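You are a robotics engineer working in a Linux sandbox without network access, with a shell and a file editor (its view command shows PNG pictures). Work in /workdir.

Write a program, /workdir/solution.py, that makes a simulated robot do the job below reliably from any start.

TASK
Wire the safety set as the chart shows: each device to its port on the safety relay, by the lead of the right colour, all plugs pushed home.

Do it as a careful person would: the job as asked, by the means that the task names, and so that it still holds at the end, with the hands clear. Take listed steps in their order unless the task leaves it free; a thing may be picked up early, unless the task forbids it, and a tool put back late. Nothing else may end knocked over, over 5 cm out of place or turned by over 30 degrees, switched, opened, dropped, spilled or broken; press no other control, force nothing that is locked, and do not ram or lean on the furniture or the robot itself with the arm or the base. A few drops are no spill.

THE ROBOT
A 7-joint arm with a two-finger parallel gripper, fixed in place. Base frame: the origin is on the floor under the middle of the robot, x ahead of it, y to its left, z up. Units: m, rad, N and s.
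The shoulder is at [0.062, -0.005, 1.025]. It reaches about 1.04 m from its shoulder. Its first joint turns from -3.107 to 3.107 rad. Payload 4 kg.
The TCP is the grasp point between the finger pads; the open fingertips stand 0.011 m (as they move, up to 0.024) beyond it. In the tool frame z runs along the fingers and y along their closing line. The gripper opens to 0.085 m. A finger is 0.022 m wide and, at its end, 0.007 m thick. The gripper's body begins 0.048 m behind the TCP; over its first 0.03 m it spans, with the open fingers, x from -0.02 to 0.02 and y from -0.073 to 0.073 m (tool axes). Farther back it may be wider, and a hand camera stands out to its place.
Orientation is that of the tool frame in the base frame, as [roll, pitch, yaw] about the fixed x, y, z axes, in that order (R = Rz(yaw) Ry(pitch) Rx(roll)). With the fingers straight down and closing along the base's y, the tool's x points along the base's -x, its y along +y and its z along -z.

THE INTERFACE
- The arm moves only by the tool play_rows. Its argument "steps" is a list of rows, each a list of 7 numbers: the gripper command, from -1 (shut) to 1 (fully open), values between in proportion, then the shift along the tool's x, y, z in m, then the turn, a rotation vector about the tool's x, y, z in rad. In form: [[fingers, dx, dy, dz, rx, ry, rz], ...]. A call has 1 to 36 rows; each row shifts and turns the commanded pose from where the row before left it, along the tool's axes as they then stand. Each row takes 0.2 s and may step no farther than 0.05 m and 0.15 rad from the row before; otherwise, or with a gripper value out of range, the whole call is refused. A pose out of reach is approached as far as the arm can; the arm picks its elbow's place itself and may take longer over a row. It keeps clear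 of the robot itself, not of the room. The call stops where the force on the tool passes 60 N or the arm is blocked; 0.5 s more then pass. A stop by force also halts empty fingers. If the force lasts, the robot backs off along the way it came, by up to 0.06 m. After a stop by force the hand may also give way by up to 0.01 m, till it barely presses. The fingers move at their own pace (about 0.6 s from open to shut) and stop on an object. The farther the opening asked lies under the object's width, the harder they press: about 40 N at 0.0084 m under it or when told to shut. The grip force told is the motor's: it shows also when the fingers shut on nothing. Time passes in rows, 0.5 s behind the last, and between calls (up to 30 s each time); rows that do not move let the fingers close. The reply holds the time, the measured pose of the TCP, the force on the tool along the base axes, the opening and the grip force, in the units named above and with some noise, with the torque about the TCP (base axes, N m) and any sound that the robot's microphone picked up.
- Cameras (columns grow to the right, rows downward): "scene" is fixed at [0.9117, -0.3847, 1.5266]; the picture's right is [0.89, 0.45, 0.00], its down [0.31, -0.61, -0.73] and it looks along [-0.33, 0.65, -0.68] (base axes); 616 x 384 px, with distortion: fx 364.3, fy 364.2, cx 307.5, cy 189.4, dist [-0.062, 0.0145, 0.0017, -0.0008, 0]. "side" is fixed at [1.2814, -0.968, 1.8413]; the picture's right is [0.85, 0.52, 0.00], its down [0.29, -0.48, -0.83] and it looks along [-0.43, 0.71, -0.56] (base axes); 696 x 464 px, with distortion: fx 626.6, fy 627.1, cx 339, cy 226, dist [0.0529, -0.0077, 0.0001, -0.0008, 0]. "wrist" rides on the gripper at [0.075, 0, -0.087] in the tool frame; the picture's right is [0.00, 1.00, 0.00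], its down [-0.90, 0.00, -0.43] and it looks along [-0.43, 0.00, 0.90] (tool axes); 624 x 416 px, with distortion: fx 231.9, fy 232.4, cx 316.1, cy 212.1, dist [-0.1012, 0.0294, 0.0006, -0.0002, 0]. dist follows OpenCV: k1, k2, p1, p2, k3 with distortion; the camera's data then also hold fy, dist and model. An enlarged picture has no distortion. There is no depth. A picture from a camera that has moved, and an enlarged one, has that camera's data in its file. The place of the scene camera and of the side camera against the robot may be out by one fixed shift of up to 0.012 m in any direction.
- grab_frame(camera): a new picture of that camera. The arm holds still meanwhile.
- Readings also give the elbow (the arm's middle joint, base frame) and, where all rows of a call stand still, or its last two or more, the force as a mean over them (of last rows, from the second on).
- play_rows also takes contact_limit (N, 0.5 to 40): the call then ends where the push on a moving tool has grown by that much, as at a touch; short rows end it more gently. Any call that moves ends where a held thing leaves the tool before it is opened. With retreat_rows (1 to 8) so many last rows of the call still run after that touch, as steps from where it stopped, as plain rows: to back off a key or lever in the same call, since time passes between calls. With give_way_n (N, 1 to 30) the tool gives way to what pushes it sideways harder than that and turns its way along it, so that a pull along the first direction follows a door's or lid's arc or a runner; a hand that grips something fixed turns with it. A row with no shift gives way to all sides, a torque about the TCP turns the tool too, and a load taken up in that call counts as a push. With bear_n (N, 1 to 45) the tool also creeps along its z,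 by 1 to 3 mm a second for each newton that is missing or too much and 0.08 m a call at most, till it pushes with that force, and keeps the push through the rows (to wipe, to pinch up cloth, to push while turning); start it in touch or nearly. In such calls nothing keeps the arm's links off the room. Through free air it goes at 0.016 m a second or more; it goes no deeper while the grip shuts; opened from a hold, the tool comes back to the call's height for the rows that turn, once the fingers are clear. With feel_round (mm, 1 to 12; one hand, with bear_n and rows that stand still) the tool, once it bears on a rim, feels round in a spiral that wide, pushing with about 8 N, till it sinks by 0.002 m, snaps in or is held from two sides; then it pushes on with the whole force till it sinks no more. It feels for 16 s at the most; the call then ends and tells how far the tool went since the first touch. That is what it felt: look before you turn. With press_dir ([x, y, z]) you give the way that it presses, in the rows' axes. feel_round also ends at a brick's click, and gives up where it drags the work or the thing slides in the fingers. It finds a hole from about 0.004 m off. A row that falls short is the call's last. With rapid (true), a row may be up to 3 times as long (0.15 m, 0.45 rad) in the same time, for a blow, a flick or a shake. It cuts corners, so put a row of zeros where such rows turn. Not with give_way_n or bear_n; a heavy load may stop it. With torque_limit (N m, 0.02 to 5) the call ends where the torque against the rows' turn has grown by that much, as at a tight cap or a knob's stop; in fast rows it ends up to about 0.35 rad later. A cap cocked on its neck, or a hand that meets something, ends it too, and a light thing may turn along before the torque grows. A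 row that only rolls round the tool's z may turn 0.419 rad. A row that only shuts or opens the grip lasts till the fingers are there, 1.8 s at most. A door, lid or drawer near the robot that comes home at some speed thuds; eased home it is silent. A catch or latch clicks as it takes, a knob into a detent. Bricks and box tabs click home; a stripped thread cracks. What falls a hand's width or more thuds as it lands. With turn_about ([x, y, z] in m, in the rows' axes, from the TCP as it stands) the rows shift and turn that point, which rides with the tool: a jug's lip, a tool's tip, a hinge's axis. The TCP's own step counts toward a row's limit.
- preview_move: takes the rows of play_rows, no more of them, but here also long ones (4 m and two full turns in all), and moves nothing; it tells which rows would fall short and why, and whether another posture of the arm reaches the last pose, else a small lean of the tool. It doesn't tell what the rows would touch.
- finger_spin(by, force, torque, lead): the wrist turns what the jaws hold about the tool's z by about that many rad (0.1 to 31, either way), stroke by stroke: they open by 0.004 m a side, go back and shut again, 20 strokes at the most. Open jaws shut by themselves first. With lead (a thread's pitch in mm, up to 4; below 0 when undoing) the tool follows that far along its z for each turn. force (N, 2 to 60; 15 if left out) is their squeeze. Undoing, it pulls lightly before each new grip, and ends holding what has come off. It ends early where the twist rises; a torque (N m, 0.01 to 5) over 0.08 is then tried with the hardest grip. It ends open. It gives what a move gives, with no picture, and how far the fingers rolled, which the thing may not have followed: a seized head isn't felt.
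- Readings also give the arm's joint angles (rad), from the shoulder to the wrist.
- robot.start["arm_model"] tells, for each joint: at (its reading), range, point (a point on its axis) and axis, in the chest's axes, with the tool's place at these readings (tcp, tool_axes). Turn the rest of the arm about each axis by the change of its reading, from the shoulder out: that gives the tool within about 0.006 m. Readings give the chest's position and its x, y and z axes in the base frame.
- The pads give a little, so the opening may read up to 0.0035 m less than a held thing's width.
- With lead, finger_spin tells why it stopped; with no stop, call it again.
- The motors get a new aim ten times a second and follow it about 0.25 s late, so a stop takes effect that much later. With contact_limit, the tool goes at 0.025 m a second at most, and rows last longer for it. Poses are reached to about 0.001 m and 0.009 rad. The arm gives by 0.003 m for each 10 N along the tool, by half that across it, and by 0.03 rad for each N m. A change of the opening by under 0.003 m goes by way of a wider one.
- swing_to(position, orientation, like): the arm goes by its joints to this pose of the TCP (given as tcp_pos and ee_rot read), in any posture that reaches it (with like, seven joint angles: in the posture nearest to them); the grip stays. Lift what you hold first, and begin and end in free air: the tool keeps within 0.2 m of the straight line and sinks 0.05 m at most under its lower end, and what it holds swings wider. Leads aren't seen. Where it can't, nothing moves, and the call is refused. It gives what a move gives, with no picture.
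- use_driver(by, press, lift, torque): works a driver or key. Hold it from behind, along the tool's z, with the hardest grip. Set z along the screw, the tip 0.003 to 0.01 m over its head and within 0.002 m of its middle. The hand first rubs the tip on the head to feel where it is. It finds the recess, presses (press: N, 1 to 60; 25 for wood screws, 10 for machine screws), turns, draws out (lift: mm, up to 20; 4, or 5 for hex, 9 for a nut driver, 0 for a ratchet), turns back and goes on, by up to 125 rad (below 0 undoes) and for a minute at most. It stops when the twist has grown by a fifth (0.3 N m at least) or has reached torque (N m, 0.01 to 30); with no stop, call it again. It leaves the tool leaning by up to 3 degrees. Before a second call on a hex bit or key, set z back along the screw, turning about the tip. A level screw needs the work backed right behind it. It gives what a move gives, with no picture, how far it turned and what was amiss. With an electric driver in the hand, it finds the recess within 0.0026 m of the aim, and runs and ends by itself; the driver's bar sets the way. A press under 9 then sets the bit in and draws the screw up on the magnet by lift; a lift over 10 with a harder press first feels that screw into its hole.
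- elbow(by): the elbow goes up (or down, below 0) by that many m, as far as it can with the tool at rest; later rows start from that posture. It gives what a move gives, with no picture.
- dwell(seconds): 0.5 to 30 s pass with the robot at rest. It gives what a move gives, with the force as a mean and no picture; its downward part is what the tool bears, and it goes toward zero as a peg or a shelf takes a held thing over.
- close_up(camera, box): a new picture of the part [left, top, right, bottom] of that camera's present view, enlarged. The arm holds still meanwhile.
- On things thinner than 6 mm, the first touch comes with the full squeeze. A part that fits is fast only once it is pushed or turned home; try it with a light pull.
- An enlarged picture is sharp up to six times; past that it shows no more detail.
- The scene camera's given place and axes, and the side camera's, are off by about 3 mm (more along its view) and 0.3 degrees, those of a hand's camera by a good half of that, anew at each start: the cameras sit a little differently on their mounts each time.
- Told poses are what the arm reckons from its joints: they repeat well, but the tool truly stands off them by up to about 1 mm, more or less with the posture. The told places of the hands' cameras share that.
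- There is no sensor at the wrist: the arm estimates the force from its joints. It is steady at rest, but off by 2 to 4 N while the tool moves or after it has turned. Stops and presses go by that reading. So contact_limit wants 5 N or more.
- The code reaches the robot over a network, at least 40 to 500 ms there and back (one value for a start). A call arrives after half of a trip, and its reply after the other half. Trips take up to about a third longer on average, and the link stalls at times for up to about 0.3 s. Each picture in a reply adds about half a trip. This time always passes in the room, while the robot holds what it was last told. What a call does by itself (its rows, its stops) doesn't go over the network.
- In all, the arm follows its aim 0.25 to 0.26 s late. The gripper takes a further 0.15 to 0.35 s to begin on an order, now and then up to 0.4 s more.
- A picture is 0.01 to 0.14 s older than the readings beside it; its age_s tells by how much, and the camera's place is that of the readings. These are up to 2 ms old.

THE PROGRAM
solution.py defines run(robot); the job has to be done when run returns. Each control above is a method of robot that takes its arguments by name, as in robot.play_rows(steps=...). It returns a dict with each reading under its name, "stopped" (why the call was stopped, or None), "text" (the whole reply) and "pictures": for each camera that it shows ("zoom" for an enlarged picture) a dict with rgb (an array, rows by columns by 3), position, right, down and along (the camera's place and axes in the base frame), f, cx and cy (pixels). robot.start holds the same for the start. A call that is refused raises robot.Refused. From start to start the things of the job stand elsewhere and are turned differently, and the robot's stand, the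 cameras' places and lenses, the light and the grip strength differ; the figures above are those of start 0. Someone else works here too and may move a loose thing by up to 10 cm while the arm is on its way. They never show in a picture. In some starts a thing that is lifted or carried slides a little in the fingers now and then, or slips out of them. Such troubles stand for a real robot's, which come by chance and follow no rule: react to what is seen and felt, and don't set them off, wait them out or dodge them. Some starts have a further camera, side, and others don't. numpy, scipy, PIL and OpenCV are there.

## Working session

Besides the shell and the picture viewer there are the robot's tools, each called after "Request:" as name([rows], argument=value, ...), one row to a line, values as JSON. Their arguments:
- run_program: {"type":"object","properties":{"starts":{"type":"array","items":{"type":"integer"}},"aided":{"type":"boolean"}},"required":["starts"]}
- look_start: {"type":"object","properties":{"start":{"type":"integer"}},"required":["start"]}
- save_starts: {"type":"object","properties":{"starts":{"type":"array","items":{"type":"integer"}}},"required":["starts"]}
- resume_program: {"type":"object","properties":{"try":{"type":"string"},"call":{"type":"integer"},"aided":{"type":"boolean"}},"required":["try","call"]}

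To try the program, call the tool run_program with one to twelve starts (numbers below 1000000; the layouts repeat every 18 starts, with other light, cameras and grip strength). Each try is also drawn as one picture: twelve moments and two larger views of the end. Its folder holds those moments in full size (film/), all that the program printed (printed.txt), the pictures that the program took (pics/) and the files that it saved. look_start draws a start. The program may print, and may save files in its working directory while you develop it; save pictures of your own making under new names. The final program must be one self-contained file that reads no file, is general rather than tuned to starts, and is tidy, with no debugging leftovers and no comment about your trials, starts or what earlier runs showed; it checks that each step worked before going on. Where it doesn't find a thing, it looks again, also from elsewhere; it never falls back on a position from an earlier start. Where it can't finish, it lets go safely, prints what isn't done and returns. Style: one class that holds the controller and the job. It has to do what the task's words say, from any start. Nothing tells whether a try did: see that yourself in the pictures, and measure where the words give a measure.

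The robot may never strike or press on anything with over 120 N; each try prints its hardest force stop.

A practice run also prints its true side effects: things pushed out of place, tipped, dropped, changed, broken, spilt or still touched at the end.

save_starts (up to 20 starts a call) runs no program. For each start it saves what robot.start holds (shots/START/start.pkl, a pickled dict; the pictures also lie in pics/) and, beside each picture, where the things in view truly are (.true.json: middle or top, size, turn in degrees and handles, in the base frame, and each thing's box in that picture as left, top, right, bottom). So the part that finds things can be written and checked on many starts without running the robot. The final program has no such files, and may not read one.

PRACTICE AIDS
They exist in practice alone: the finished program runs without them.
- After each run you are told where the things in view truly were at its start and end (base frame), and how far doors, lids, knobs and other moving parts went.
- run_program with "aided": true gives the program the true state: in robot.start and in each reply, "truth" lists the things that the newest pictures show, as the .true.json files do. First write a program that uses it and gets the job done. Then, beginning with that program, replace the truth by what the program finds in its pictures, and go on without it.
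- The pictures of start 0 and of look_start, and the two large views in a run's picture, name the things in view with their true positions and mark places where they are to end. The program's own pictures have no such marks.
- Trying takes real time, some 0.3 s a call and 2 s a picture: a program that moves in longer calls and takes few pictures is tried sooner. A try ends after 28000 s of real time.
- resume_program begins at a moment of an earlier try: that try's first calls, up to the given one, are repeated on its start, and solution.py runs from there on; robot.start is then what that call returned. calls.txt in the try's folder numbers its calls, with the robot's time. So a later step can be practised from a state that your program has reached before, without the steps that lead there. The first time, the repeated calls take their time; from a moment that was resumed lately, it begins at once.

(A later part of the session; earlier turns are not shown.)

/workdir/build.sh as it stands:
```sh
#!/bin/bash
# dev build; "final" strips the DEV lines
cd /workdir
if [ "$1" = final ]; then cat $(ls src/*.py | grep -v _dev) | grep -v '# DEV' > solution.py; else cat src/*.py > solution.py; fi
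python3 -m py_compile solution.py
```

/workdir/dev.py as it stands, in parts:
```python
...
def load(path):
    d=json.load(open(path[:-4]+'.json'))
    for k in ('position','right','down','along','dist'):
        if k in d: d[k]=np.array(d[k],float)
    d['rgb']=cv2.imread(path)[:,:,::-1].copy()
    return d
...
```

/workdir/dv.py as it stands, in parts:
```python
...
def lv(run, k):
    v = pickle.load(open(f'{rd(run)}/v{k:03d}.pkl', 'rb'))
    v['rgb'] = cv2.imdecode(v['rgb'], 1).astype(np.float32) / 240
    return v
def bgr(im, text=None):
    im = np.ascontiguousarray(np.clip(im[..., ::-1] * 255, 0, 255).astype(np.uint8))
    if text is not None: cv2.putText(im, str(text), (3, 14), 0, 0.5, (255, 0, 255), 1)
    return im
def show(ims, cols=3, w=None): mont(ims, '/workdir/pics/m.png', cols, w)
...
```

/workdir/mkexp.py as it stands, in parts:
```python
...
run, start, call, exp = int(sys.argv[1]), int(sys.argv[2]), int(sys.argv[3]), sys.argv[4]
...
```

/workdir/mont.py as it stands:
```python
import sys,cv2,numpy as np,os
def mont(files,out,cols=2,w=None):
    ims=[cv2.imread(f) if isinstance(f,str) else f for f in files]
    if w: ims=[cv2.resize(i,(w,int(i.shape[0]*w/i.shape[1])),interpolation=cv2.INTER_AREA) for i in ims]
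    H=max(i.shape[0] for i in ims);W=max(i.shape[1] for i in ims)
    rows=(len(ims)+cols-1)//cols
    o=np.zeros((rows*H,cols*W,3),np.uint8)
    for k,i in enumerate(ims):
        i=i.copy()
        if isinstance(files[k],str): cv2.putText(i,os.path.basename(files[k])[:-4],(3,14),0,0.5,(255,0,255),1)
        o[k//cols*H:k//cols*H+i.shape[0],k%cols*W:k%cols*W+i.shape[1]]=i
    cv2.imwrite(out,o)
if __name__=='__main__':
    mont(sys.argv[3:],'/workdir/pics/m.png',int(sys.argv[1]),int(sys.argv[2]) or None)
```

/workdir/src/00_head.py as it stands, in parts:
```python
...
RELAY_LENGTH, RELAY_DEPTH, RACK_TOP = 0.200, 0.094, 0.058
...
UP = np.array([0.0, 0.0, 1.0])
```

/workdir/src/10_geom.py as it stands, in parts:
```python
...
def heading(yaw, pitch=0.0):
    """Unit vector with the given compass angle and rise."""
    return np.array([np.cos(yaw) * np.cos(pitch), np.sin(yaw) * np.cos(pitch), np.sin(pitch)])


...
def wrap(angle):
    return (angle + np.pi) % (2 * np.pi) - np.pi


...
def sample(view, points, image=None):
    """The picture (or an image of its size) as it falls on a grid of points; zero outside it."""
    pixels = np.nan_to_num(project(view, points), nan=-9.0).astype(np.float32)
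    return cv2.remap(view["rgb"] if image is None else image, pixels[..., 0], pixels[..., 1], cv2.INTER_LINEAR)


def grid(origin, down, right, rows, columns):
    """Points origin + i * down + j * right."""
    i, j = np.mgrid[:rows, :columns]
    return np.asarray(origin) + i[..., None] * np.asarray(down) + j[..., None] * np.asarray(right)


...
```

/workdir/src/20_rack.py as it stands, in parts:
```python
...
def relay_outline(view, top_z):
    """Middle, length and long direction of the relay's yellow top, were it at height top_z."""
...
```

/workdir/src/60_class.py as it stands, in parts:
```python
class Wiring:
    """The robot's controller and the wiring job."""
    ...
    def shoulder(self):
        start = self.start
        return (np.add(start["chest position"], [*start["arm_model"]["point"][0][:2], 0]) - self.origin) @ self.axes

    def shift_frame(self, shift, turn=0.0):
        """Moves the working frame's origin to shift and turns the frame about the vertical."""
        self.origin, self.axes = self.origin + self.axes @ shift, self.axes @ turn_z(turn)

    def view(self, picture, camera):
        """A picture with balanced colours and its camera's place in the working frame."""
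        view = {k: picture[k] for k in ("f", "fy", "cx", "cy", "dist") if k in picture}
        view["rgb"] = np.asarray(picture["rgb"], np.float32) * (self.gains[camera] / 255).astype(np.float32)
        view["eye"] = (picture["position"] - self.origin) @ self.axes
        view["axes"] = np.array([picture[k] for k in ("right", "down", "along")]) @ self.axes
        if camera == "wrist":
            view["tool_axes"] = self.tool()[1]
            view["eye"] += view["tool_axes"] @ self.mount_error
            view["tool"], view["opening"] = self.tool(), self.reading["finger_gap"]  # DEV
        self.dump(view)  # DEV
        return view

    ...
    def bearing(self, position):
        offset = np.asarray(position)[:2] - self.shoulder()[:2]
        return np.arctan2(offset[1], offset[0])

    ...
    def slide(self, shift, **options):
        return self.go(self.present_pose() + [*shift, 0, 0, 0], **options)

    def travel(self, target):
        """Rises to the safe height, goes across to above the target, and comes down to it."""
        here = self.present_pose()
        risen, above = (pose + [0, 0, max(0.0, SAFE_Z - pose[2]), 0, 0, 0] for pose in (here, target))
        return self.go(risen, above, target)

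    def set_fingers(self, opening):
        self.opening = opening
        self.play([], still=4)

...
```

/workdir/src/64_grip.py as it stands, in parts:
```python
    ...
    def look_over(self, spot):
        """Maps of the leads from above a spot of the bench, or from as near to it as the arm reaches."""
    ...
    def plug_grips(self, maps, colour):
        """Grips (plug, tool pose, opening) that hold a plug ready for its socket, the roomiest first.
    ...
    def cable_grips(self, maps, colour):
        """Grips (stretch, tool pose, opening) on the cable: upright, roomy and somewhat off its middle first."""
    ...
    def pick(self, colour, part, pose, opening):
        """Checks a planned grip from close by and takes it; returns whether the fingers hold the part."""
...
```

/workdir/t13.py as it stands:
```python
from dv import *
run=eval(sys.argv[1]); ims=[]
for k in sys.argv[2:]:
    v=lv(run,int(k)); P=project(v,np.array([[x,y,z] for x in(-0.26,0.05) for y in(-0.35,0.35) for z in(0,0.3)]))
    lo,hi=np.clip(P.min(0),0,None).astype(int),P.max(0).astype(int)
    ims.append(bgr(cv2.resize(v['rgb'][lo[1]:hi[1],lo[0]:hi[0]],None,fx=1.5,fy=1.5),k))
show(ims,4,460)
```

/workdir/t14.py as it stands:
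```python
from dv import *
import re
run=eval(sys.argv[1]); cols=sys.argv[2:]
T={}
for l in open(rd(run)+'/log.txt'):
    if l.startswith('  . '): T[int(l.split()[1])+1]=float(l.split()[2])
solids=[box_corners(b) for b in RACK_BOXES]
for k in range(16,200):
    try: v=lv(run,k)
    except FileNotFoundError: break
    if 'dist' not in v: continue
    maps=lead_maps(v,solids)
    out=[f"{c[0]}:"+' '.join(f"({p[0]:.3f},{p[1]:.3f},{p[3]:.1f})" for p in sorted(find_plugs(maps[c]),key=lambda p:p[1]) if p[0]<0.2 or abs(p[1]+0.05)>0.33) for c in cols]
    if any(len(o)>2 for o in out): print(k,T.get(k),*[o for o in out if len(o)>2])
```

```bash
cd /workdir; grep -v '^  \.' runs/018_start1/log.txt | cut -c1-150; python3 t13.py 18 1 3 5 6 8 10 13 16
```

```text
W 1 118.5 laid [-0.06  -0.209  0.095] [-0.114 -0.196  0.008] [-0.054 -0.208  0.078]
W 2 118.5 laid [-0.06  -0.209  0.095] [-0.112 -0.187  0.008] [-0.054 -0.208  0.078]
W 3 118.5 laid [-0.06  -0.209  0.095] [-0.11  -0.176  0.008] [-0.054 -0.208  0.078]
W 4 118.5 laid [-0.06  -0.209  0.095] [-0.108 -0.169  0.008] [-0.054 -0.208  0.078]
W 5 122.1 held [-0.06  -0.209  0.095] [-0.116 -0.106  0.008] [-0.054 -0.208  0.078]
W 6 124.3 held [-0.06  -0.209  0.095] [-0.143 -0.019  0.008] [-0.054 -0.208  0.078]
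W 7 126.6 held [-0.06  -0.209  0.095] [-0.229  0.052  0.008] [-0.054 -0.208  0.078]
W 8 128.8 held [-0.06  -0.209  0.095] [-0.241 -0.311 -0.161] [-0.054 -0.208  0.078]
W 9 131.1 held [-0.06  -0.209  0.095] [-0.254 -0.149 -0.173] [-0.054 -0.208  0.078]
W 10 133.3 held [-0.06  -0.209  0.095] [-0.258 -0.227 -0.179] [-0.054 -0.208  0.078]
W 11 135.5 held [-0.06  -0.209  0.095] [-0.262 -0.219 -0.18 ] [-0.054 -0.208  0.078]
W 12 137.8 held [-0.06  -0.209  0.095] [-0.258 -0.184 -0.18 ] [-0.054 -0.208  0.078]
W 13 140.0 held [-0.06  -0.209  0.095] [-0.255 -0.205 -0.181] [-0.054 -0.208  0.078]
W 14 142.2 held [-0.06  -0.209  0.095] [-0.258 -0.203 -0.181] [-0.054 -0.208  0.078]
W 15 144.5 held [-0.06  -0.209  0.095] [-0.257 -0.202 -0.181] [-0.054 -0.208  0.078]
W 16 146.8 held [-0.06  -0.209  0.095] [-0.257 -0.202 -0.181] [-0.054 -0.208  0.078]
```

View /workdir/pics/m.png

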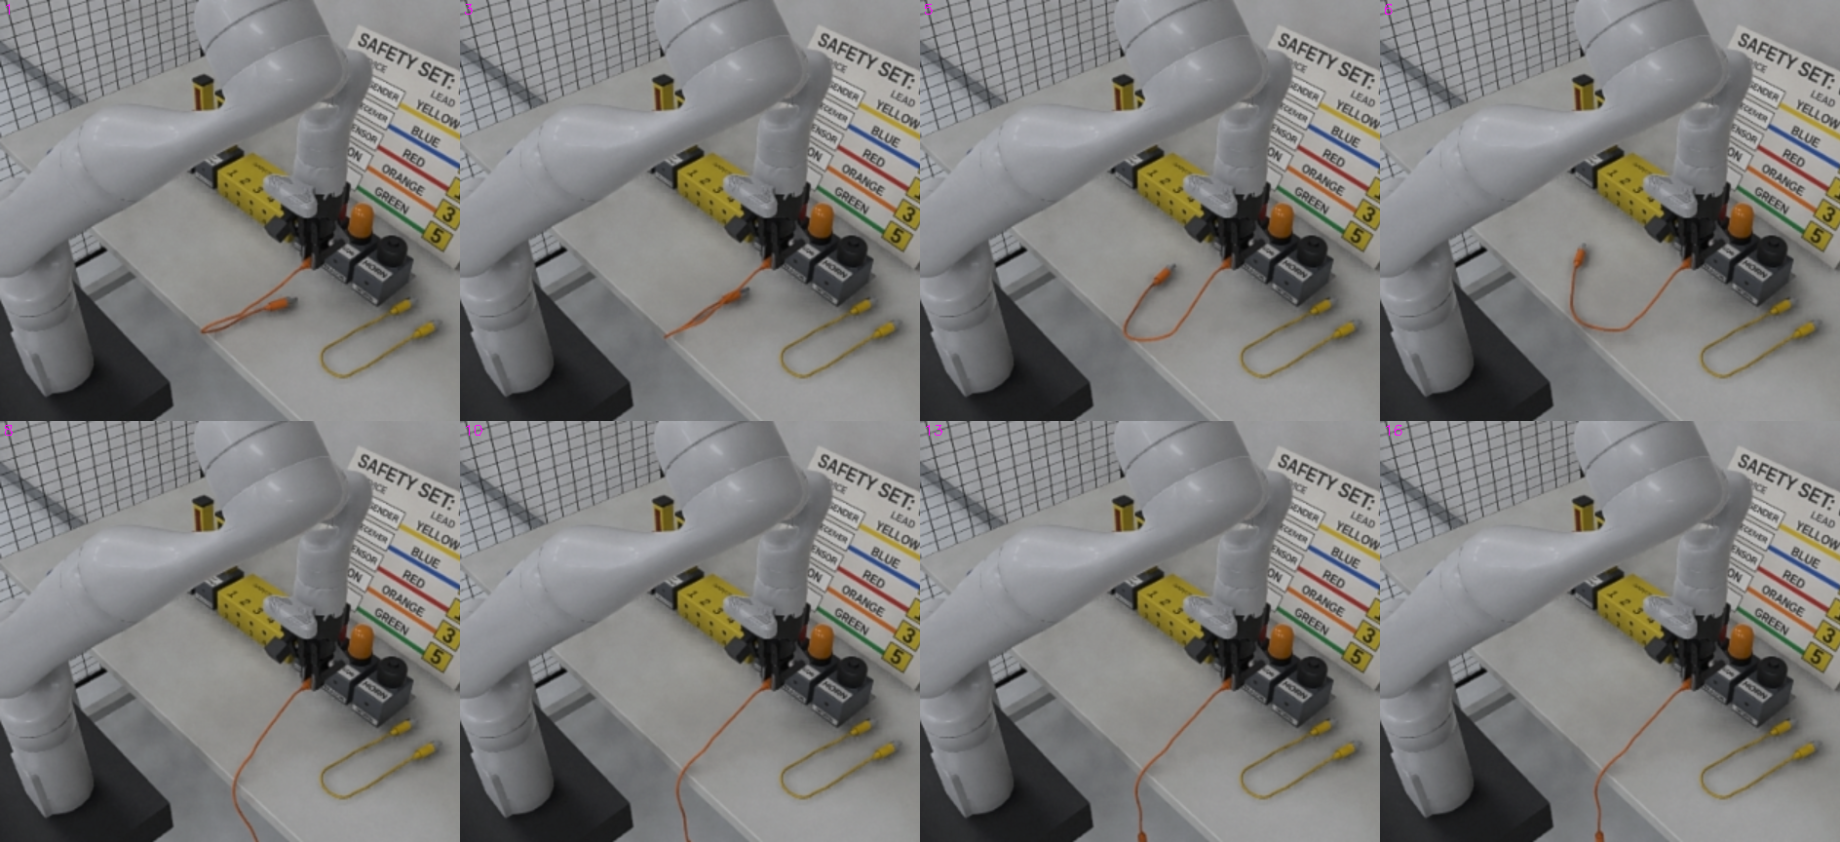

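```bash
cd /workdir && ./build.sh && python3 t14.py "(16,1)" yellow | awk 'NR%2==0' | cut -c1-70; python3 t14.py "(16,8)" green yellow | cut -c1-120; grep -E '^(first|second|forward)' -A1 runs/016_start8/log.txt | grep -v '^--' | cut -c1-32 | paste - - | head -30
```

```text
18 82.9 y:(0.018,-0.392,-0.3)
20 89.6 y:(0.018,-0.394,-0.4)
27 151.3 y:(0.056,-0.412,-0.1) (0.060,-0.354,-0.0)
30 168.8 y:(0.054,-0.410,0.0)
33 182.4 y:(0.051,-0.411,-0.0) (0.055,-0.354,-0.0)
39 243.1 y:(0.053,-0.410,-0.0) (0.057,-0.352,-0.0)
41 251.4 y:(0.054,-0.412,-0.0) (0.047,-0.354,0.0)
44 264.9 y:(0.051,-0.410,0.1)
56 378.6 y:(0.052,-0.410,-0.0) (0.057,-0.352,-0.0)
60 395.9 y:(0.051,-0.412,-0.0) (0.055,-0.354,-0.0)
66 454.6 y:(0.052,-0.410,-0.0) (0.057,-0.352,-0.0)
69 467.8 y:(0.050,-0.411,-0.0) (0.055,-0.354,-0.0)
75 526.4 y:(0.052,-0.410,-0.0) (0.058,-0.352,-0.0)
78 540.0 y:(0.050,-0.411,-0.0) (0.055,-0.354,-0.0)
17 68.1 g:(0.115,-0.534,-0.2) (0.121,-0.478,-0.2) y:(0.167,-0.397,0.5) (0.137,-0.350,0.5) (0.192,-0.188,-2.9)
18 71.9 g:(0.116,-0.540,-0.2) (0.117,-0.473,0.1) y:(0.040,-0.478,0.0) (0.039,-0.478,0.0) (0.039,-0.478,0.0) (0.074,-0.45
19 74.3 g:(0.111,-0.530,0.1) (0.117,-0.474,0.0) y:(0.041,-0.478,0.1) (0.014,-0.423,-2.8) (0.059,-0.393,0.7) (0.059,-0.39
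20 76.4 g:(0.111,-0.530,0.0) (0.117,-0.475,0.0) (0.191,-0.185,-1.6) y:(0.041,-0.478,0.1) (0.041,-0.478,0.1) (0.041,-0.47
24 120.1 g:(0.115,-0.533,-0.1) (0.109,-0.477,-0.2) y:(0.167,-0.397,0.5) (0.136,-0.350,0.6)
28 152.1 g:(0.111,-0.530,0.0) (0.117,-0.474,0.0) (0.193,-0.185,-1.7) y:(0.041,-0.477,0.2) (0.075,-0.456,-2.4) (0.009,-0.
31 193.1 g:(0.111,-0.529,0.0) (0.117,-0.474,-0.0) y:(0.041,-0.478,0.1) (0.041,-0.478,0.1) (0.041,-0.478,0.1) (0.009,-0.4
32 196.5 g:(0.121,-0.478,-0.2) y:(0.142,-0.413,0.5)
37 242.2 y:(0.159,-0.401,2.9)
39 248.4 y:(0.188,-0.219,2.5)
40 254.0 g:(0.115,-0.533,-0.1) (0.121,-0.477,-0.2) y:(0.167,-0.396,0.5) (0.136,-0.350,0.6) (0.192,-0.187,-2.9)
41 257.8 g:(0.111,-0.529,0.1) (0.117,-0.473,0.1) (0.193,-0.185,-1.7) y:(0.025,-0.481,-2.9) (0.041,-0.477,0.1) (0.041,-0.
42 261.8 y:(0.195,-0.265,-1.9) (0.182,-0.225,1.3)
43 266.0 g:(0.113,-0.535,-0.2) (0.119,-0.478,-0.2) y:(0.165,-0.399,0.5) (0.134,-0.353,0.6) (0.197,-0.229,-1.9) (0.183,-0
44 269.0 g:(0.110,-0.530,-0.0) (0.117,-0.476,-0.0) y:(0.163,-0.404,0.5) (0.132,-0.353,0.7)
45 271.7 y:(0.376,-0.422,-1.7)
53 349.2 g:(0.111,-0.529,0.1) (0.118,-0.474,0.1) (0.193,-0.184,-1.7) y:(0.041,-0.478,0.1) (0.041,-0.478,0.1) (0.041,-0.4
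54 352.4 y:(0.195,-0.264,-1.9) (0.182,-0.223,1.3)
56 403.1 g:(0.110,-0.529,0.1) (0.117,-0.474,0.0) y:(0.041,-0.478,0.1) (0.040,-0.478,0.1) (0.040,-0.478,0.1) (0.040,-0.47
57 406.8 g:(0.116,-0.534,-0.2) (0.103,-0.473,2.6) y:(0.169,-0.396,0.5) (0.136,-0.351,0.5)
62 458.4 g:(0.111,-0.529,0.1) (0.123,-0.482,-0.1) y:(0.042,-0.477,0.2) (0.042,-0.477,0.2) (0.042,-0.477,0.2) (0.074,-0.4
64 475.4 g:(0.112,-0.529,0.1) (0.117,-0.473,0.1) y:(0.042,-0.477,0.2) (0.074,-0.456,-2.5) (0.002,-0.441,-2.3) (0.002,-0.
66 493.6 g:(0.111,-0.529,0.1) (0.117,-0.474,0.1) y:(0.042,-0.477,0.2) (0.059,-0.393,0.7) (0.059,-0.393,0.7) (0.059,-0.39
67 497.4 g:(0.114,-0.534,-0.2) (0.120,-0.478,-0.2) y:(0.166,-0.397,0.6) (0.135,-0.351,0.6) (0.187,-0.191,1.3)
69 532.3 g:(0.250,-0.559,0.0) (0.260,-0.472,0.2) y:(-0.091,-0.375,-1.7) (-0.183,-0.284,-2.2)
70 535.7 g:(0.281,-0.575,-0.3) y:(-0.090,-0.370,-1.7) (-0.181,-0.280,-2.2)
first orange [-0.11 -0.32] 0.0	  . 19 76.4 [-0.0063 -0.0189  0.
second orange -0.21	  . 23 120.1 [-0.0566 -0.3701  0
first blue [-0.11   0.284] -0.03	  . 28 156.0 [0.0565 0.4013 0.30
forward [-0.11 -0.38]	  . 30 170.7 [0.0709 0.4082 0.06
first blue [-0.11   0.284] -0.03	  . 31 196.5 [-0.0508 -0.3134  0
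second blue 0.142	  . 35 239.5 [-0.0451  0.3236  0
first blue [-0.11   0.284] -0.03	  . 45 283.7 [-0.0472 -0.0362  0
second blue 0.142	  . 47 313.6 [-0.0445  0.3225  0
first red [-0.13   0.178] -0.142	  . 53 352.4 [0.1241 0.1963 0.30
forward [-0.11 -0.38]	  . 55 366.4 [0.076  0.2838 0.06
first red [-0.13   0.178] -0.142	  . 56 406.8 [-0.0907 -0.3501  0
second red 0.072	  . 60 455.1 [-0.0607  0.2023  0
second red 0.072	  . 63 475.4 [-0.0784 -0.0524  0
first yellow [-0.11   0.356] 0.0	  . 66 497.4 [ 0.031  -0.3847  0
forward [-0.11 -0.38]	  . 68 511.0 [ 0.0296 -0.4211  0
first yellow [-0.11   0.356] 0.0	  . 69 535.7 [-0.0536 -0.3233  0
```

```bash
cd /workdir && grep -n -i -E 'stop|block|thud|left|slip|slid' runs/016_start*/log.txt | grep -v 'push on the tool' | sed -E 's/err.*gap/gap/; s/J \[[^]]*\]//' | cut -c1-230 | grep -v -i 'contact' | head; grep -A8 'fit 63' runs/016_start8/log.txt | cut -c1-300;  grep -A17 'fit 36' runs/016_start16/log.txt | sed -E 's/J \[[^]]*\]//' | cut -c1-170
```

```text
runs/016_start1/log.txt:11:  . 7 39.4 [-0.0585 -0.1406  0.0205] gap 0.0  stopped in row 15: the force on the tool changed by as much as was asked; the commanded pose now lies on the row's line, as far along as the tool got
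runs/016_start1/log.txt:61:  . 25 145.5 [-0.1772 -0.1669  0.0696] gap 0.0285  heard: thud
runs/016_start14/log.txt:11:  . 7 38.4 [-0.0603 -0.0416  0.0265] gap 0.0  stopped in row 11: the force on the tool changed by as much as was asked; the commanded pose now lies on the row's line, as far along as the tool got
runs/016_start16/log.txt:11:  . 7 50.7 [-0.0618 -0.1393  0.0239] gap 0.0  stopped in row 12: the force on the tool changed by as much as was asked; the commanded pose now lies on the row's line, as far along as the tool got
runs/016_start17/log.txt:11:  . 7 35.5 [-0.061  -0.1406  0.0245] gap 0.0  stopped in row 12: the force on the tool changed by as much as was asked; the commanded pose now lies on the row's line, as far along as the tool got
runs/016_start3/log.txt:11:  . 7 38.4 [-0.1    -0.0212  0.0235] gap 0.0  stopped in row 13: the force on the tool changed by as much as was asked; the commanded pose now lies on the row's line, as far along as the tool got
runs/016_start8/log.txt:11:  . 7 35.0 [-0.1202  0.0191  0.0245] gap 0.0  stopped in row 12: the force on the tool changed by as much as was asked; the commanded pose now lies on the row's line, as far along as the tool got
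runs/016_start8/log.txt:204:  . 63 468.6 [-0.1517  0.0874  0.0398] gap 0.003  stops so far: 1, the hardest at 60 N stopped in row 1: the force on the tool passed its limit at 60 N (the readings are from after the stop); the comman
runs/016_start8/log.txt:206:  . 63 470.4 [-0.1515  0.087   0.039 ] gap 0.0281  stops so far: 1, the hardest at 60 N
runs/016_start8/log.txt:207:  . 63 471.6 [-0.1519  0.0873  0.0897] gap 0.0281  stops so far: 1, the hardest at 60 N
  fit 63 [-0.1553  0.091   0.0076  0.7109  0.0227] 1.0
  . 63 465.3 [-0.1553  0.0904  0.0458] err [ 0.3 -0.2 -1.2] ang [0.709 0.001 0.002] F [ 0.1 -0.2 -1. ] gap 0.0285 J [ 0.4  0.7 -0.8  2.1 -2.2 -0.7 -0.3]
  . 63 466.9 [-0.1553  0.0907  0.0293] err [0.3 0.1 0.3] ang [0.709 0.001 0.002] F [ 0.7 -0.6 -0.3] gap 0.0285 J [ 0.4  0.8 -0.8  2.1 -2.2 -0.6 -0.3]
  . 63 468.6 [-0.1517  0.0874  0.0398] err [ 3.6 -3.3 10.5] ang [ 0.709  0.014 -0.014] F [-0.1  0.8  1.9] gap 0.003 J [ 0.4  0.7 -0.8  2.1 -2.2 -0.6 -0.3] stops so far: 1, the hardest at 60 N stopped in row 1: the force on the tool passed its limit at 60 N (the readings are from after the stop); the
  missed
  . 63 470.4 [-0.1515  0.087   0.039 ] err [ 0.2 -0.4 -0.8] ang [ 0.709  0.012 -0.013] F [-0.1  0.8 -0.9] gap 0.0281 J [ 0.4  0.7 -0.8  2.1 -2.2 -0.6 -0.3] stops so far: 1, the hardest at 60 N
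  . 63 471.6 [-0.1519  0.0873  0.0897] err [-0.4  0.2  0.7] ang [ 0.709  0.014 -0.014] F [-0.2  1.2 -0.8] gap 0.0281 J [ 0.3  0.6 -0.9  2.1 -2.4 -0.8 -0.2] stops so far: 1, the hardest at 60 N
second red 0.072
  . 63 475.4 [-0.0784 -0.0524  0.3091] err [ 0.6 -0.4 -0.9] ang [-0.226 -0.003  0.004] F [-1.4  1.6  1.1] gap 0.0281 J [-0.   0.5 -0.9  1.4 -2.8 -1.4 -0.3] stops so far: 1, the hardest at 60 N
  fit 36 [-0.1052 -0.0519  0.0076  2.6774  0.0178] 1.0
  . 36 259.4 [-0.1045 -0.0522  0.0421] err [ 0.2 -0.1 -0.7] ang [ 2.679 -0.003 -0.002] F [-1.1  3.3  0.7] gap 0.0283 
  . 36 261.3 [-0.1044 -0.0521  0.0252] err [0.4 0.  0.4] ang [ 2.679  0.005 -0.001] F [ 1.1 -0.7  0. ] gap 0.0283 
  . 36 263.4 [-0.1044 -0.0521  0.0253] err [0.  0.  0.1] ang [ 2.679  0.005 -0.001] F [ 0.6  0.2 -0.1] gap 0.0147 
  . 36 271.4 [-0.0784 -0.0429  0.095 ] err None ang [ 1.141 -0.001 -0.002] F [ 0.8 -1.1  0.6] gap 0.0147 
  . 36 277.1 [-0.0594 -0.0363  0.095 ] err [ 0.6 -0.3 -0. ] ang [0.    0.002 0.004] F [ 2.  -4.   1.3] gap 0.0147 
  . 36 278.8 [-0.0495 -0.0356  0.055 ] err [ 0.1  0.4 -0. ] ang [ 0.    -0.002 -0.006] F [ 1.3 -3.7  3. ] gap 0.0147 
  held 37 [ 0.4 -1.  -0.2  7.3 22.5] 1.0 socket [ 0.   0.  -0.5]
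  . 37 280.6 [-0.0376 -0.0351  0.0548] err [ 0.  -0.2 -0.2] ang [-0.009 -0.024 -0.003] F [ 1.9 -3.6  1. ] gap 0.0147 
  . 37 281.8 [-0.0376 -0.0353  0.055 ] err [-0.  -0.4  0. ] ang [-0.009 -0.024 -0.003] F [ 1.5 -3.5  1.6] gap 0.0147 
  . 37 285.1 [-0.0259 -0.0349  0.0559] err [-9.3  0.4  0.9] ang [-0.006 -0.04  -0.003] F [-19.    1.    8.6] gap 0.0147 
  push blue -0.036 short 3.3 False
  . 37 287.1 [-0.0334 -0.035   0.0553] err [ 9.2 -0.1 -0.6] ang [-0.008 -0.021 -0.001] F [1.5 1.1 2.4] gap 0.0147 
  . 37 288.6 [-0.05   -0.0364  0.0543] err [-0.4 -0.4 -0.7] ang [ 0.001  0.002 -0.002] F [ 0.7 -0.1 -1.8] gap 0.0147 
  held 38 [ 0.8 -0.8 -0.1  3.6 25.8] 1.0 socket [ 0.   0.3 -0. ]
  . 38 290.6 [-0.0383 -0.0348  0.0563] err [-0.3  0.2  0.2] ang [-0.008 -0.03  -0.   ] F [-0.  -0.3 -1.4] gap 0.0147 
  . 38 291.8 [-0.0371 -0.0348  0.0562] err [0.8 0.2 0.1] ang [-0.001 -0.028  0.001] F [ 0.8 -0.  -0.5] gap 0.0147 
  . 38 295.0 [-0.0256 -0.035   0.056 ] err [-9.4 -0.2 -0.2] ang [ 0.006 -0.044 -0.009] F [-17.7   2.2   4. ] gap 0.0147 
```

```bash
cd /workdir && python3 - <<'E'
from dv import *
show([bgr(lv((16,s),k)['rgb'],f'{s}:{k}') for s,k in ((8,61),(8,63),(16,35),(16,36),(16,37),(16,39))],3,620)
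E
```

```text
(no output)
```

View /workdir/pics/m.png

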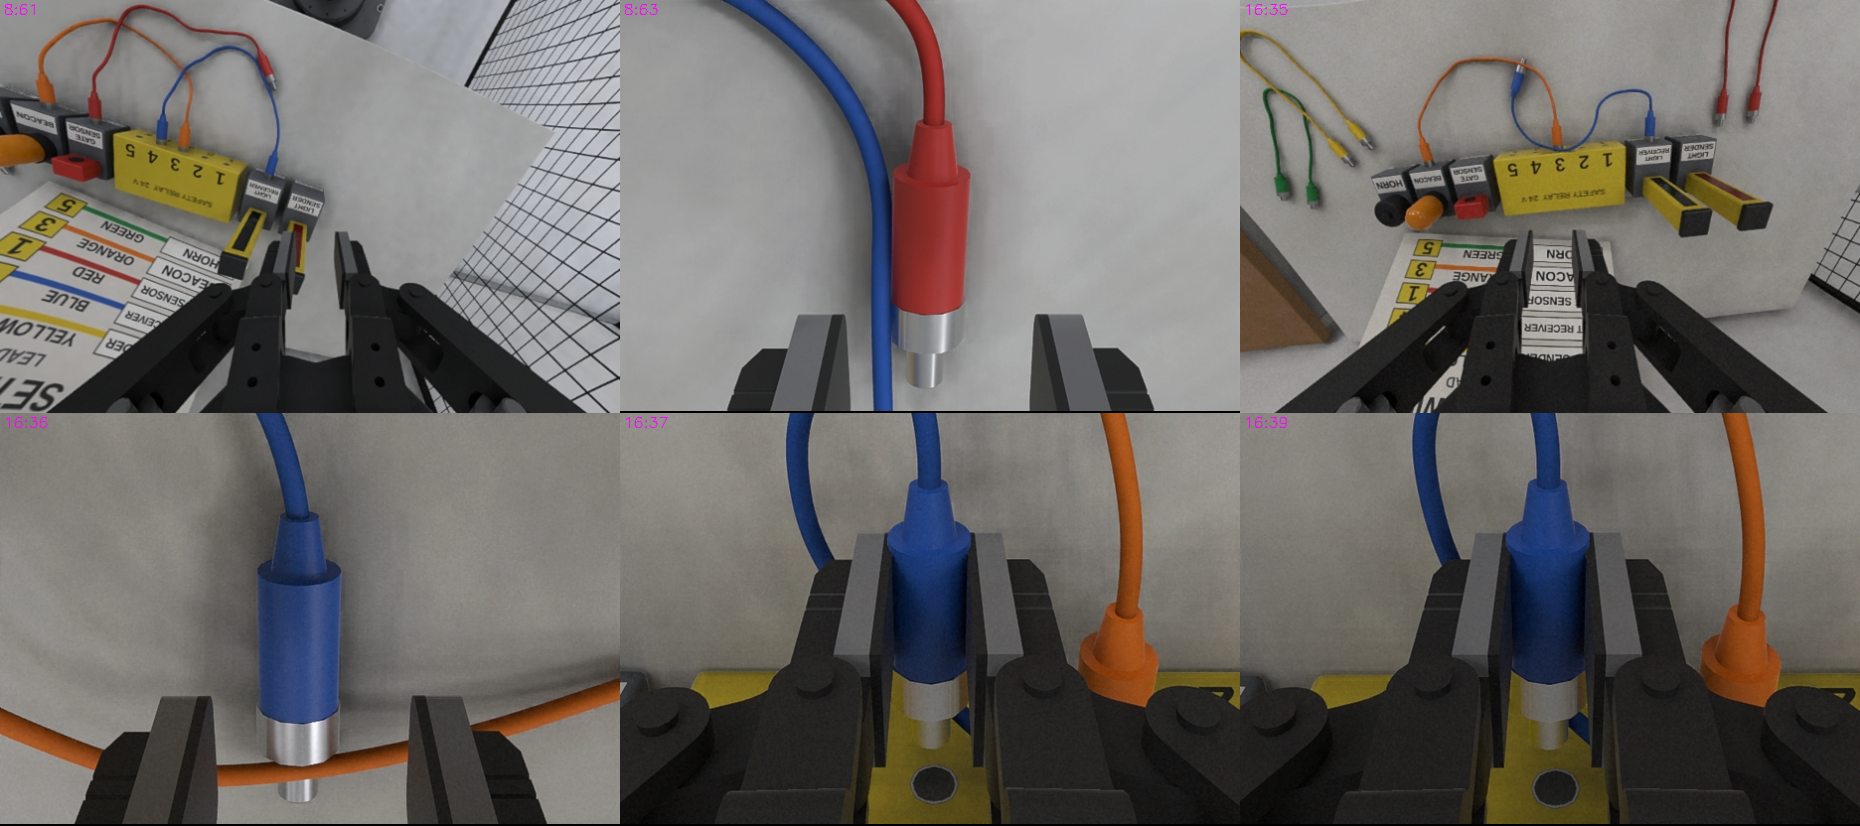

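```bash
cd /workdir && cat > e1.py <<'E'
def experiment(w):
    def watch(c, n, tag):
        for _ in range(n):
            w.reading = w.robot.dwell(seconds=2.5); w.watch(c, tag=tag)
    c = 'green'
    maps = w.look_over([0.0, -0.48])
    part, pose, opening = next(w.cable_grips(maps, c))
    w.watch(c, tag='before')
    w.opening = opening
    w.travel(pose + [0, 0, 0.02, 0, 0, 0])
    watch(c, 2, 'hover')
    w.pick(c, part, pose, opening)
    watch(c, 2, 'gripped')
    w.set_fingers(opening); w.slide([0, 0, 0.1])
    watch(c, 4, 'released')
    c = 'yellow'
    maps = w.look_over([-0.02, -0.37])
    g = w.plug_grips(maps, c)[0]
    w.watch(c, tag='before')
    w.pick(c, *g)
    w.slide([0, 0, 0.02]); w.slide([0, 0, -0.019])
    w.set_fingers(g[2]); w.slide([0, 0, 0.1])
    watch(c, 4, 'released')
    w.travel(w.pose([-0.1, 0.2, 0.3], 0.0))
    watch(c, 2, 'away'); watch('green', 2, 'away')
E
python3 mkexp.py 16 1 46 e1.py
```

```text
resume at 89.9
```

Request:
resume_program(try="016_start1", call=45, aided=true)

```text
start 1: the program ran to its end; ended at 204 s after 56 calls; force stops 0; side effects: none; picture: runs/019_start1/film.png
truly, at the start (base frame, m): yellow lead middle [0.418, -0.279, 0.743]; yellow plug middle [0.531, -0.274, 0.748], turned -102.0 degrees; yellow plug middle [0.519, -0.328, 0.748], turned -102.0 degrees; blue lead middle [0.38, 0.488, 0.743]; blue plug middle [0.493, 0.484, 0.748], turned -106.0 degrees; blue plug middle [0.478, 0.431, 0.748], turned -106.0 degrees; red lead middle [0.531, 0.398, 0.743]; red plug middle [0.644, 0.425, 0.748], turned -103.0 degrees; red plug middle [0.631, 0.371, 0.748], turned -103.0 degrees; orange lead middle [0.388, 0.097, 0.743]; orange plug middle [0.397, 0.293, 0.748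], turned 172.0 degrees; orange plug middle [0.382, -0.098, 0.748], turned 3.0 degrees; green lead middle [0.445, -0.492, 0.743]; green plug middle [0.535, -0.423, 0.748], turned -67.0 degrees; green plug middle [0.557, -0.474, 0.748], turned -67.0 degrees
truly, at the end (base frame, m): yellow lead middle [0.544, -0.306, 0.743]; yellow plug middle [0.655, -0.308, 0.748], turned -109.0 degrees; yellow plug middle [0.646, -0.352, 0.748], turned -97.0 degrees; blue lead middle [0.38, 0.488, 0.743]; blue plug middle [0.493, 0.484, 0.748], turned -106.0 degrees; blue plug middle [0.478, 0.431, 0.748], turned -106.0 degrees; red lead middle [0.531, 0.398, 0.743]; red plug middle [0.644, 0.425, 0.748], turned -103.0 degrees; red plug middle [0.631, 0.371, 0.748], turned -103.0 degrees; orange lead middle [0.388, 0.097, 0.743]; orange plug middle [0.397, 0.293, 0.748], turned 172.0 degrees; orange plug middle [0.382, -0.098, 0.748], turned 3.0 degrees; green lead middle [0.672, -0.406, 0.743]; green plug middle [0.741, -0.304, 0.748], turned -52.0 degrees; green plug middle [0.799, -0.421, 0.748], turned -82.0 degrees
```

```bash
cd /workdir; grep -v '^  \.' runs/019_start1/log.txt | cut -c1-150
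```

```text
W 2 94.3 before [ 0.013 -0.49   0.31 ] [ 0.036 -0.484  0.008] [ 0.058 -0.535  0.008]
W 3 106.0 hover [-0.058 -0.584  0.044] [ 0.036 -0.484  0.008] [ 0.058 -0.535  0.008]
W 4 109.7 hover [-0.058 -0.584  0.044] [ 0.036 -0.484  0.008] [ 0.058 -0.535  0.008]
pick green [-0.0589 -0.5851  0.0021 -2.783   0.    ] [-0.0589 -0.5851  0.024  -2.783  -0.     -0.    ]
W 6 123.2 gripped [-0.057 -0.587  0.024] [ 0.036 -0.484  0.008] [ 0.058 -0.536  0.008]
W 7 127.0 gripped [-0.057 -0.588  0.024] [ 0.036 -0.484  0.008] [ 0.058 -0.536  0.008]
W 8 134.7 released [-0.057 -0.588  0.124] [ 0.077 -0.464  0.008] [ 0.101 -0.524  0.008]
W 9 138.4 released [-0.057 -0.588  0.124] [ 0.101 -0.451  0.008] [ 0.127 -0.517  0.008]
W 10 142.1 released [-0.057 -0.588  0.124] [ 0.124 -0.437  0.008] [ 0.152 -0.51   0.008]
W 11 145.8 released [-0.057 -0.588  0.124] [ 0.147 -0.424  0.008] [ 0.178 -0.504  0.008]
W 13 151.9 before [ 0.041 -0.415  0.31 ] [ 0.031 -0.335  0.008] [ 0.019 -0.39   0.008]
pick yellow [ 0.0143 -0.3895  0.0078 -0.2316  0.    ] [ 0.0143 -0.3895  0.0248 -0.2316  0.      0.    ]
  fit 14 [ 0.0145 -0.3898  0.008  -0.2019  0.0229] 1.0
W 15 172.0 released [ 0.014 -0.389  0.126] [ 0.07  -0.341  0.008] [ 0.056 -0.394  0.008]
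W 16 175.8 released [ 0.014 -0.389  0.126] [ 0.088 -0.343  0.008] [ 0.072 -0.403  0.008]
W 17 179.5 released [ 0.014 -0.389  0.126] [ 0.107 -0.348  0.008] [ 0.091 -0.407  0.008]
W 18 183.2 released [ 0.014 -0.389  0.126] [ 0.125 -0.359  0.008] [ 0.108 -0.413  0.008]
W 19 192.4 away [-0.099  0.2    0.301] [ 0.154 -0.369  0.008] [ 0.145 -0.414  0.008]
W 20 196.1 away [-0.099  0.2    0.301] [ 0.155 -0.369  0.008] [ 0.146 -0.413  0.008]
W 21 199.8 away [-0.099  0.2    0.301] [ 0.241 -0.365  0.008] [ 0.3   -0.482  0.008]
W 22 203.5 away [-0.099  0.2    0.301] [ 0.241 -0.365  0.008] [ 0.3   -0.482  0.008]
```

```bash
cd /workdir
ls shots/0 shots/0/pics; python3 -c "
import json,glob
d=json.load(open(glob.glob('shots/0/pics/*scene*.true.json')[0])); print(json.dumps(d)[:900])"
cat > t15.py <<'E'
from dv import *
import json
ims=[]
for st in range(18):
    S=pickle.load(open(f'shots/{st}/start.pkl','rb'))
    class R: start=S
    w=Wiring(R)
    T={}
    for f in glob.glob(f'shots/{st}/pics/*.true.json'):
        d=json.load(open(f)); d=d['things'] if isinstance(d,dict) else d
        for t in d: T[(t['name'],tuple(t.get('centre',())))]=t
    cam='side' if 'side' in S['pictures'] and 0 else 'scene'
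    o=relay_outline(w.view(S['pictures']['scene'],'scene'),0.74+RACK_TOP)
    m,_,al=o; f=al+np.pi/2 if abs(wrap(al+np.pi/2-w.bearing(m)))<np.pi/2 else al-np.pi/2
    w.shift_frame(m-RELAY_DEPTH/2*heading(f)-RACK_TOP*UP,f)
    v=w.view(S['pictures'][cam],cam)
    pts=grid([0.3,0.62,0.004],[-0.002,0,0],[0,-0.002,0],280,650)
    im=bgr(sample(v,pts)*1.2,f'{st} sh {w.shoulder()[:2].round(2)}')
    ims.append(im)
show(ims,3,650)
E
sed -i 's/^        self.dump(view)  # DEV/        self.dump(view)  # DEV/' src/60_class.py; ./build.sh; mkdir -p /tmp/w && cd /tmp/w && ln -sf /workdir/shots . && PYTHONPATH=/workdir python3 /workdir/t15.py
```

```text
shots/0:
pics
start.pkl

shots/0/pics:
000_scene.json
000_scene.png
000_scene.true.json
000_side.json
000_side.png
000_side.true.json
000_wrist.json
000_wrist.png
000_wrist.true.json
{"time_s": 0.0, "things": [{"name": "yellow lead", "centre": [0.587, 0.078, 0.743], "corners": [[0.674, 0.066, 0.747], [0.663, 0.121, 0.747], [0.522, 0.085, 0.742], [0.532, 0.043, 0.742]], "top_z": 0.748, "box": [250, 251, 309, 280]}, {"name": "yellow plug", "centre": [0.689, 0.126, 0.748], "size": [0.016, 0.016, 0.058], "yaw": -79.0, "tilt": 91, "foot_top_z": [0.739, 0.757], "box": [308, 260, 331, 268]}, {"name": "yellow plug", "centre": [0.7, 0.072, 0.748], "size": [0.016, 0.016, 0.058], "yaw": -79.0, "tilt": 91, "foot_top_z": [0.739, 0.757], "box": [303, 277, 326, 286]}, {"name": "blue lead", "centre": [0.224, 0.7, 0.743], "corners": [[0.305, 0.733, 0.747], [0.269, 0.775, 0.747], [0.163, 0.67, 0.742], [0.183, 0.643, 0.742]], "top_z": 0.748, "box": [257, 111, 288, 123]}, {"name": "blue plug", "centre": [0.29, 0.793, 0.748], "size": [0.016, 0.016, 0.058], "yaw": -50.0, "tilt": 91, "footTraceback (most recent call last):
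  File "/workdir/t15.py", line 1, in <module>
    from dv import *
  File "/workdir/dv.py", line 1, in <module>
    import pickle, glob, os, sys, cv2, numpy as np
ModuleNotFoundError: No module named 'cv2'
```

View /workdir/pics/m.png

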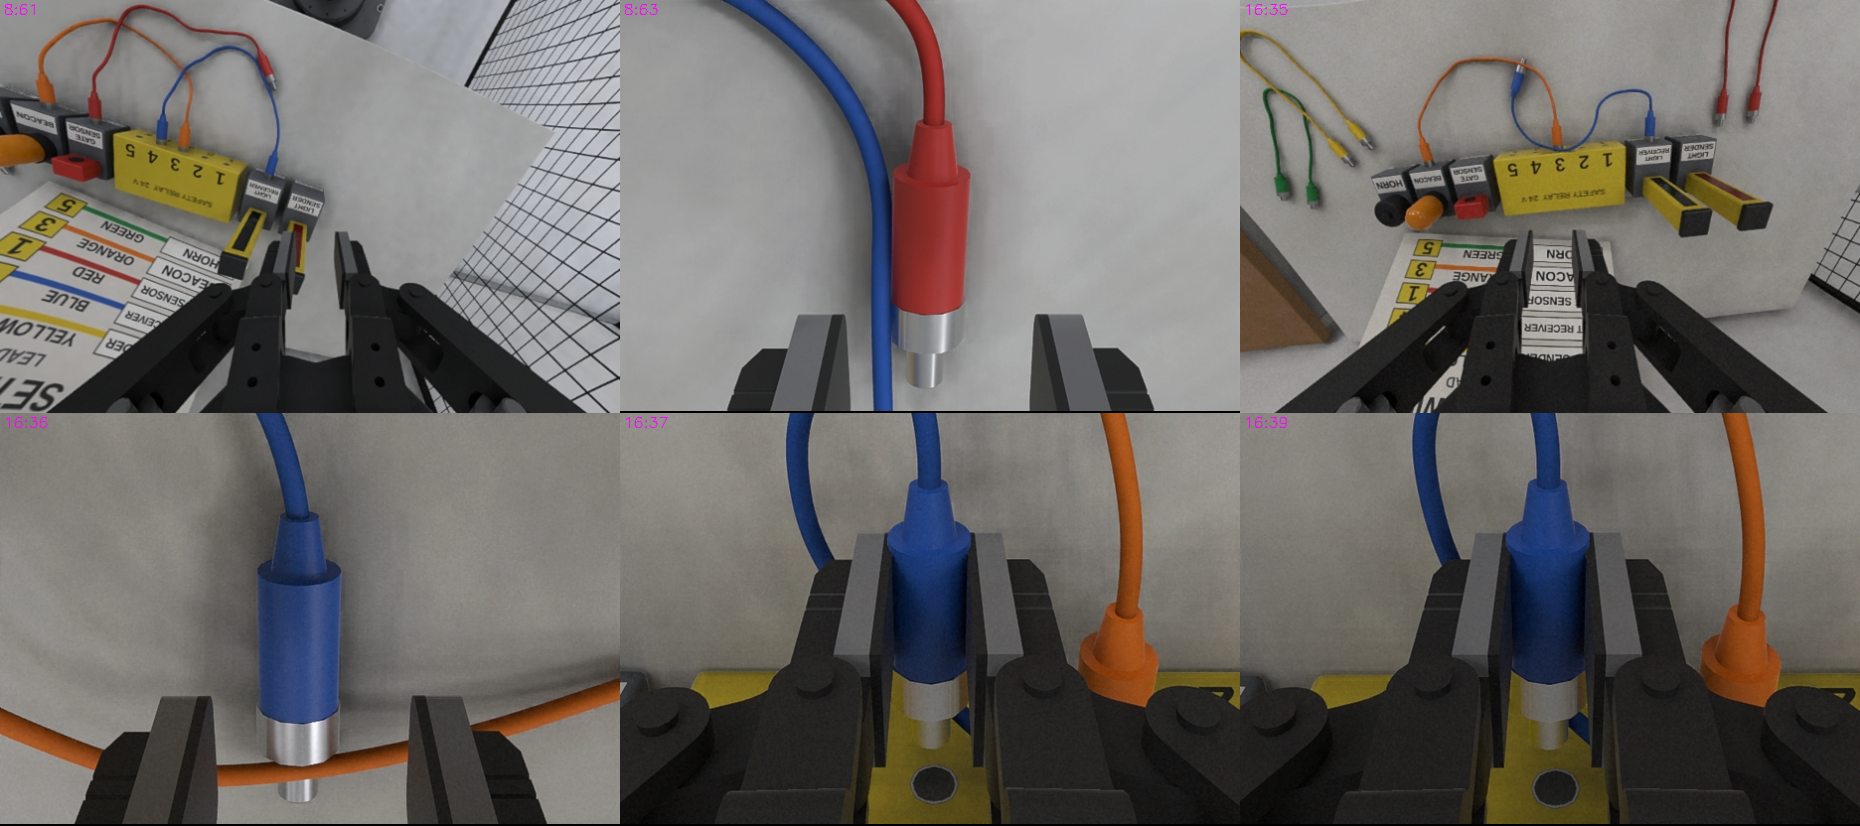

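```bash
cd /workdir && sed -i 's/^    w=Wiring(R)/    w=Wiring(R); w.dump=lambda v:0/' t15.py && python3 t15.py
```

```text
(no output)
```

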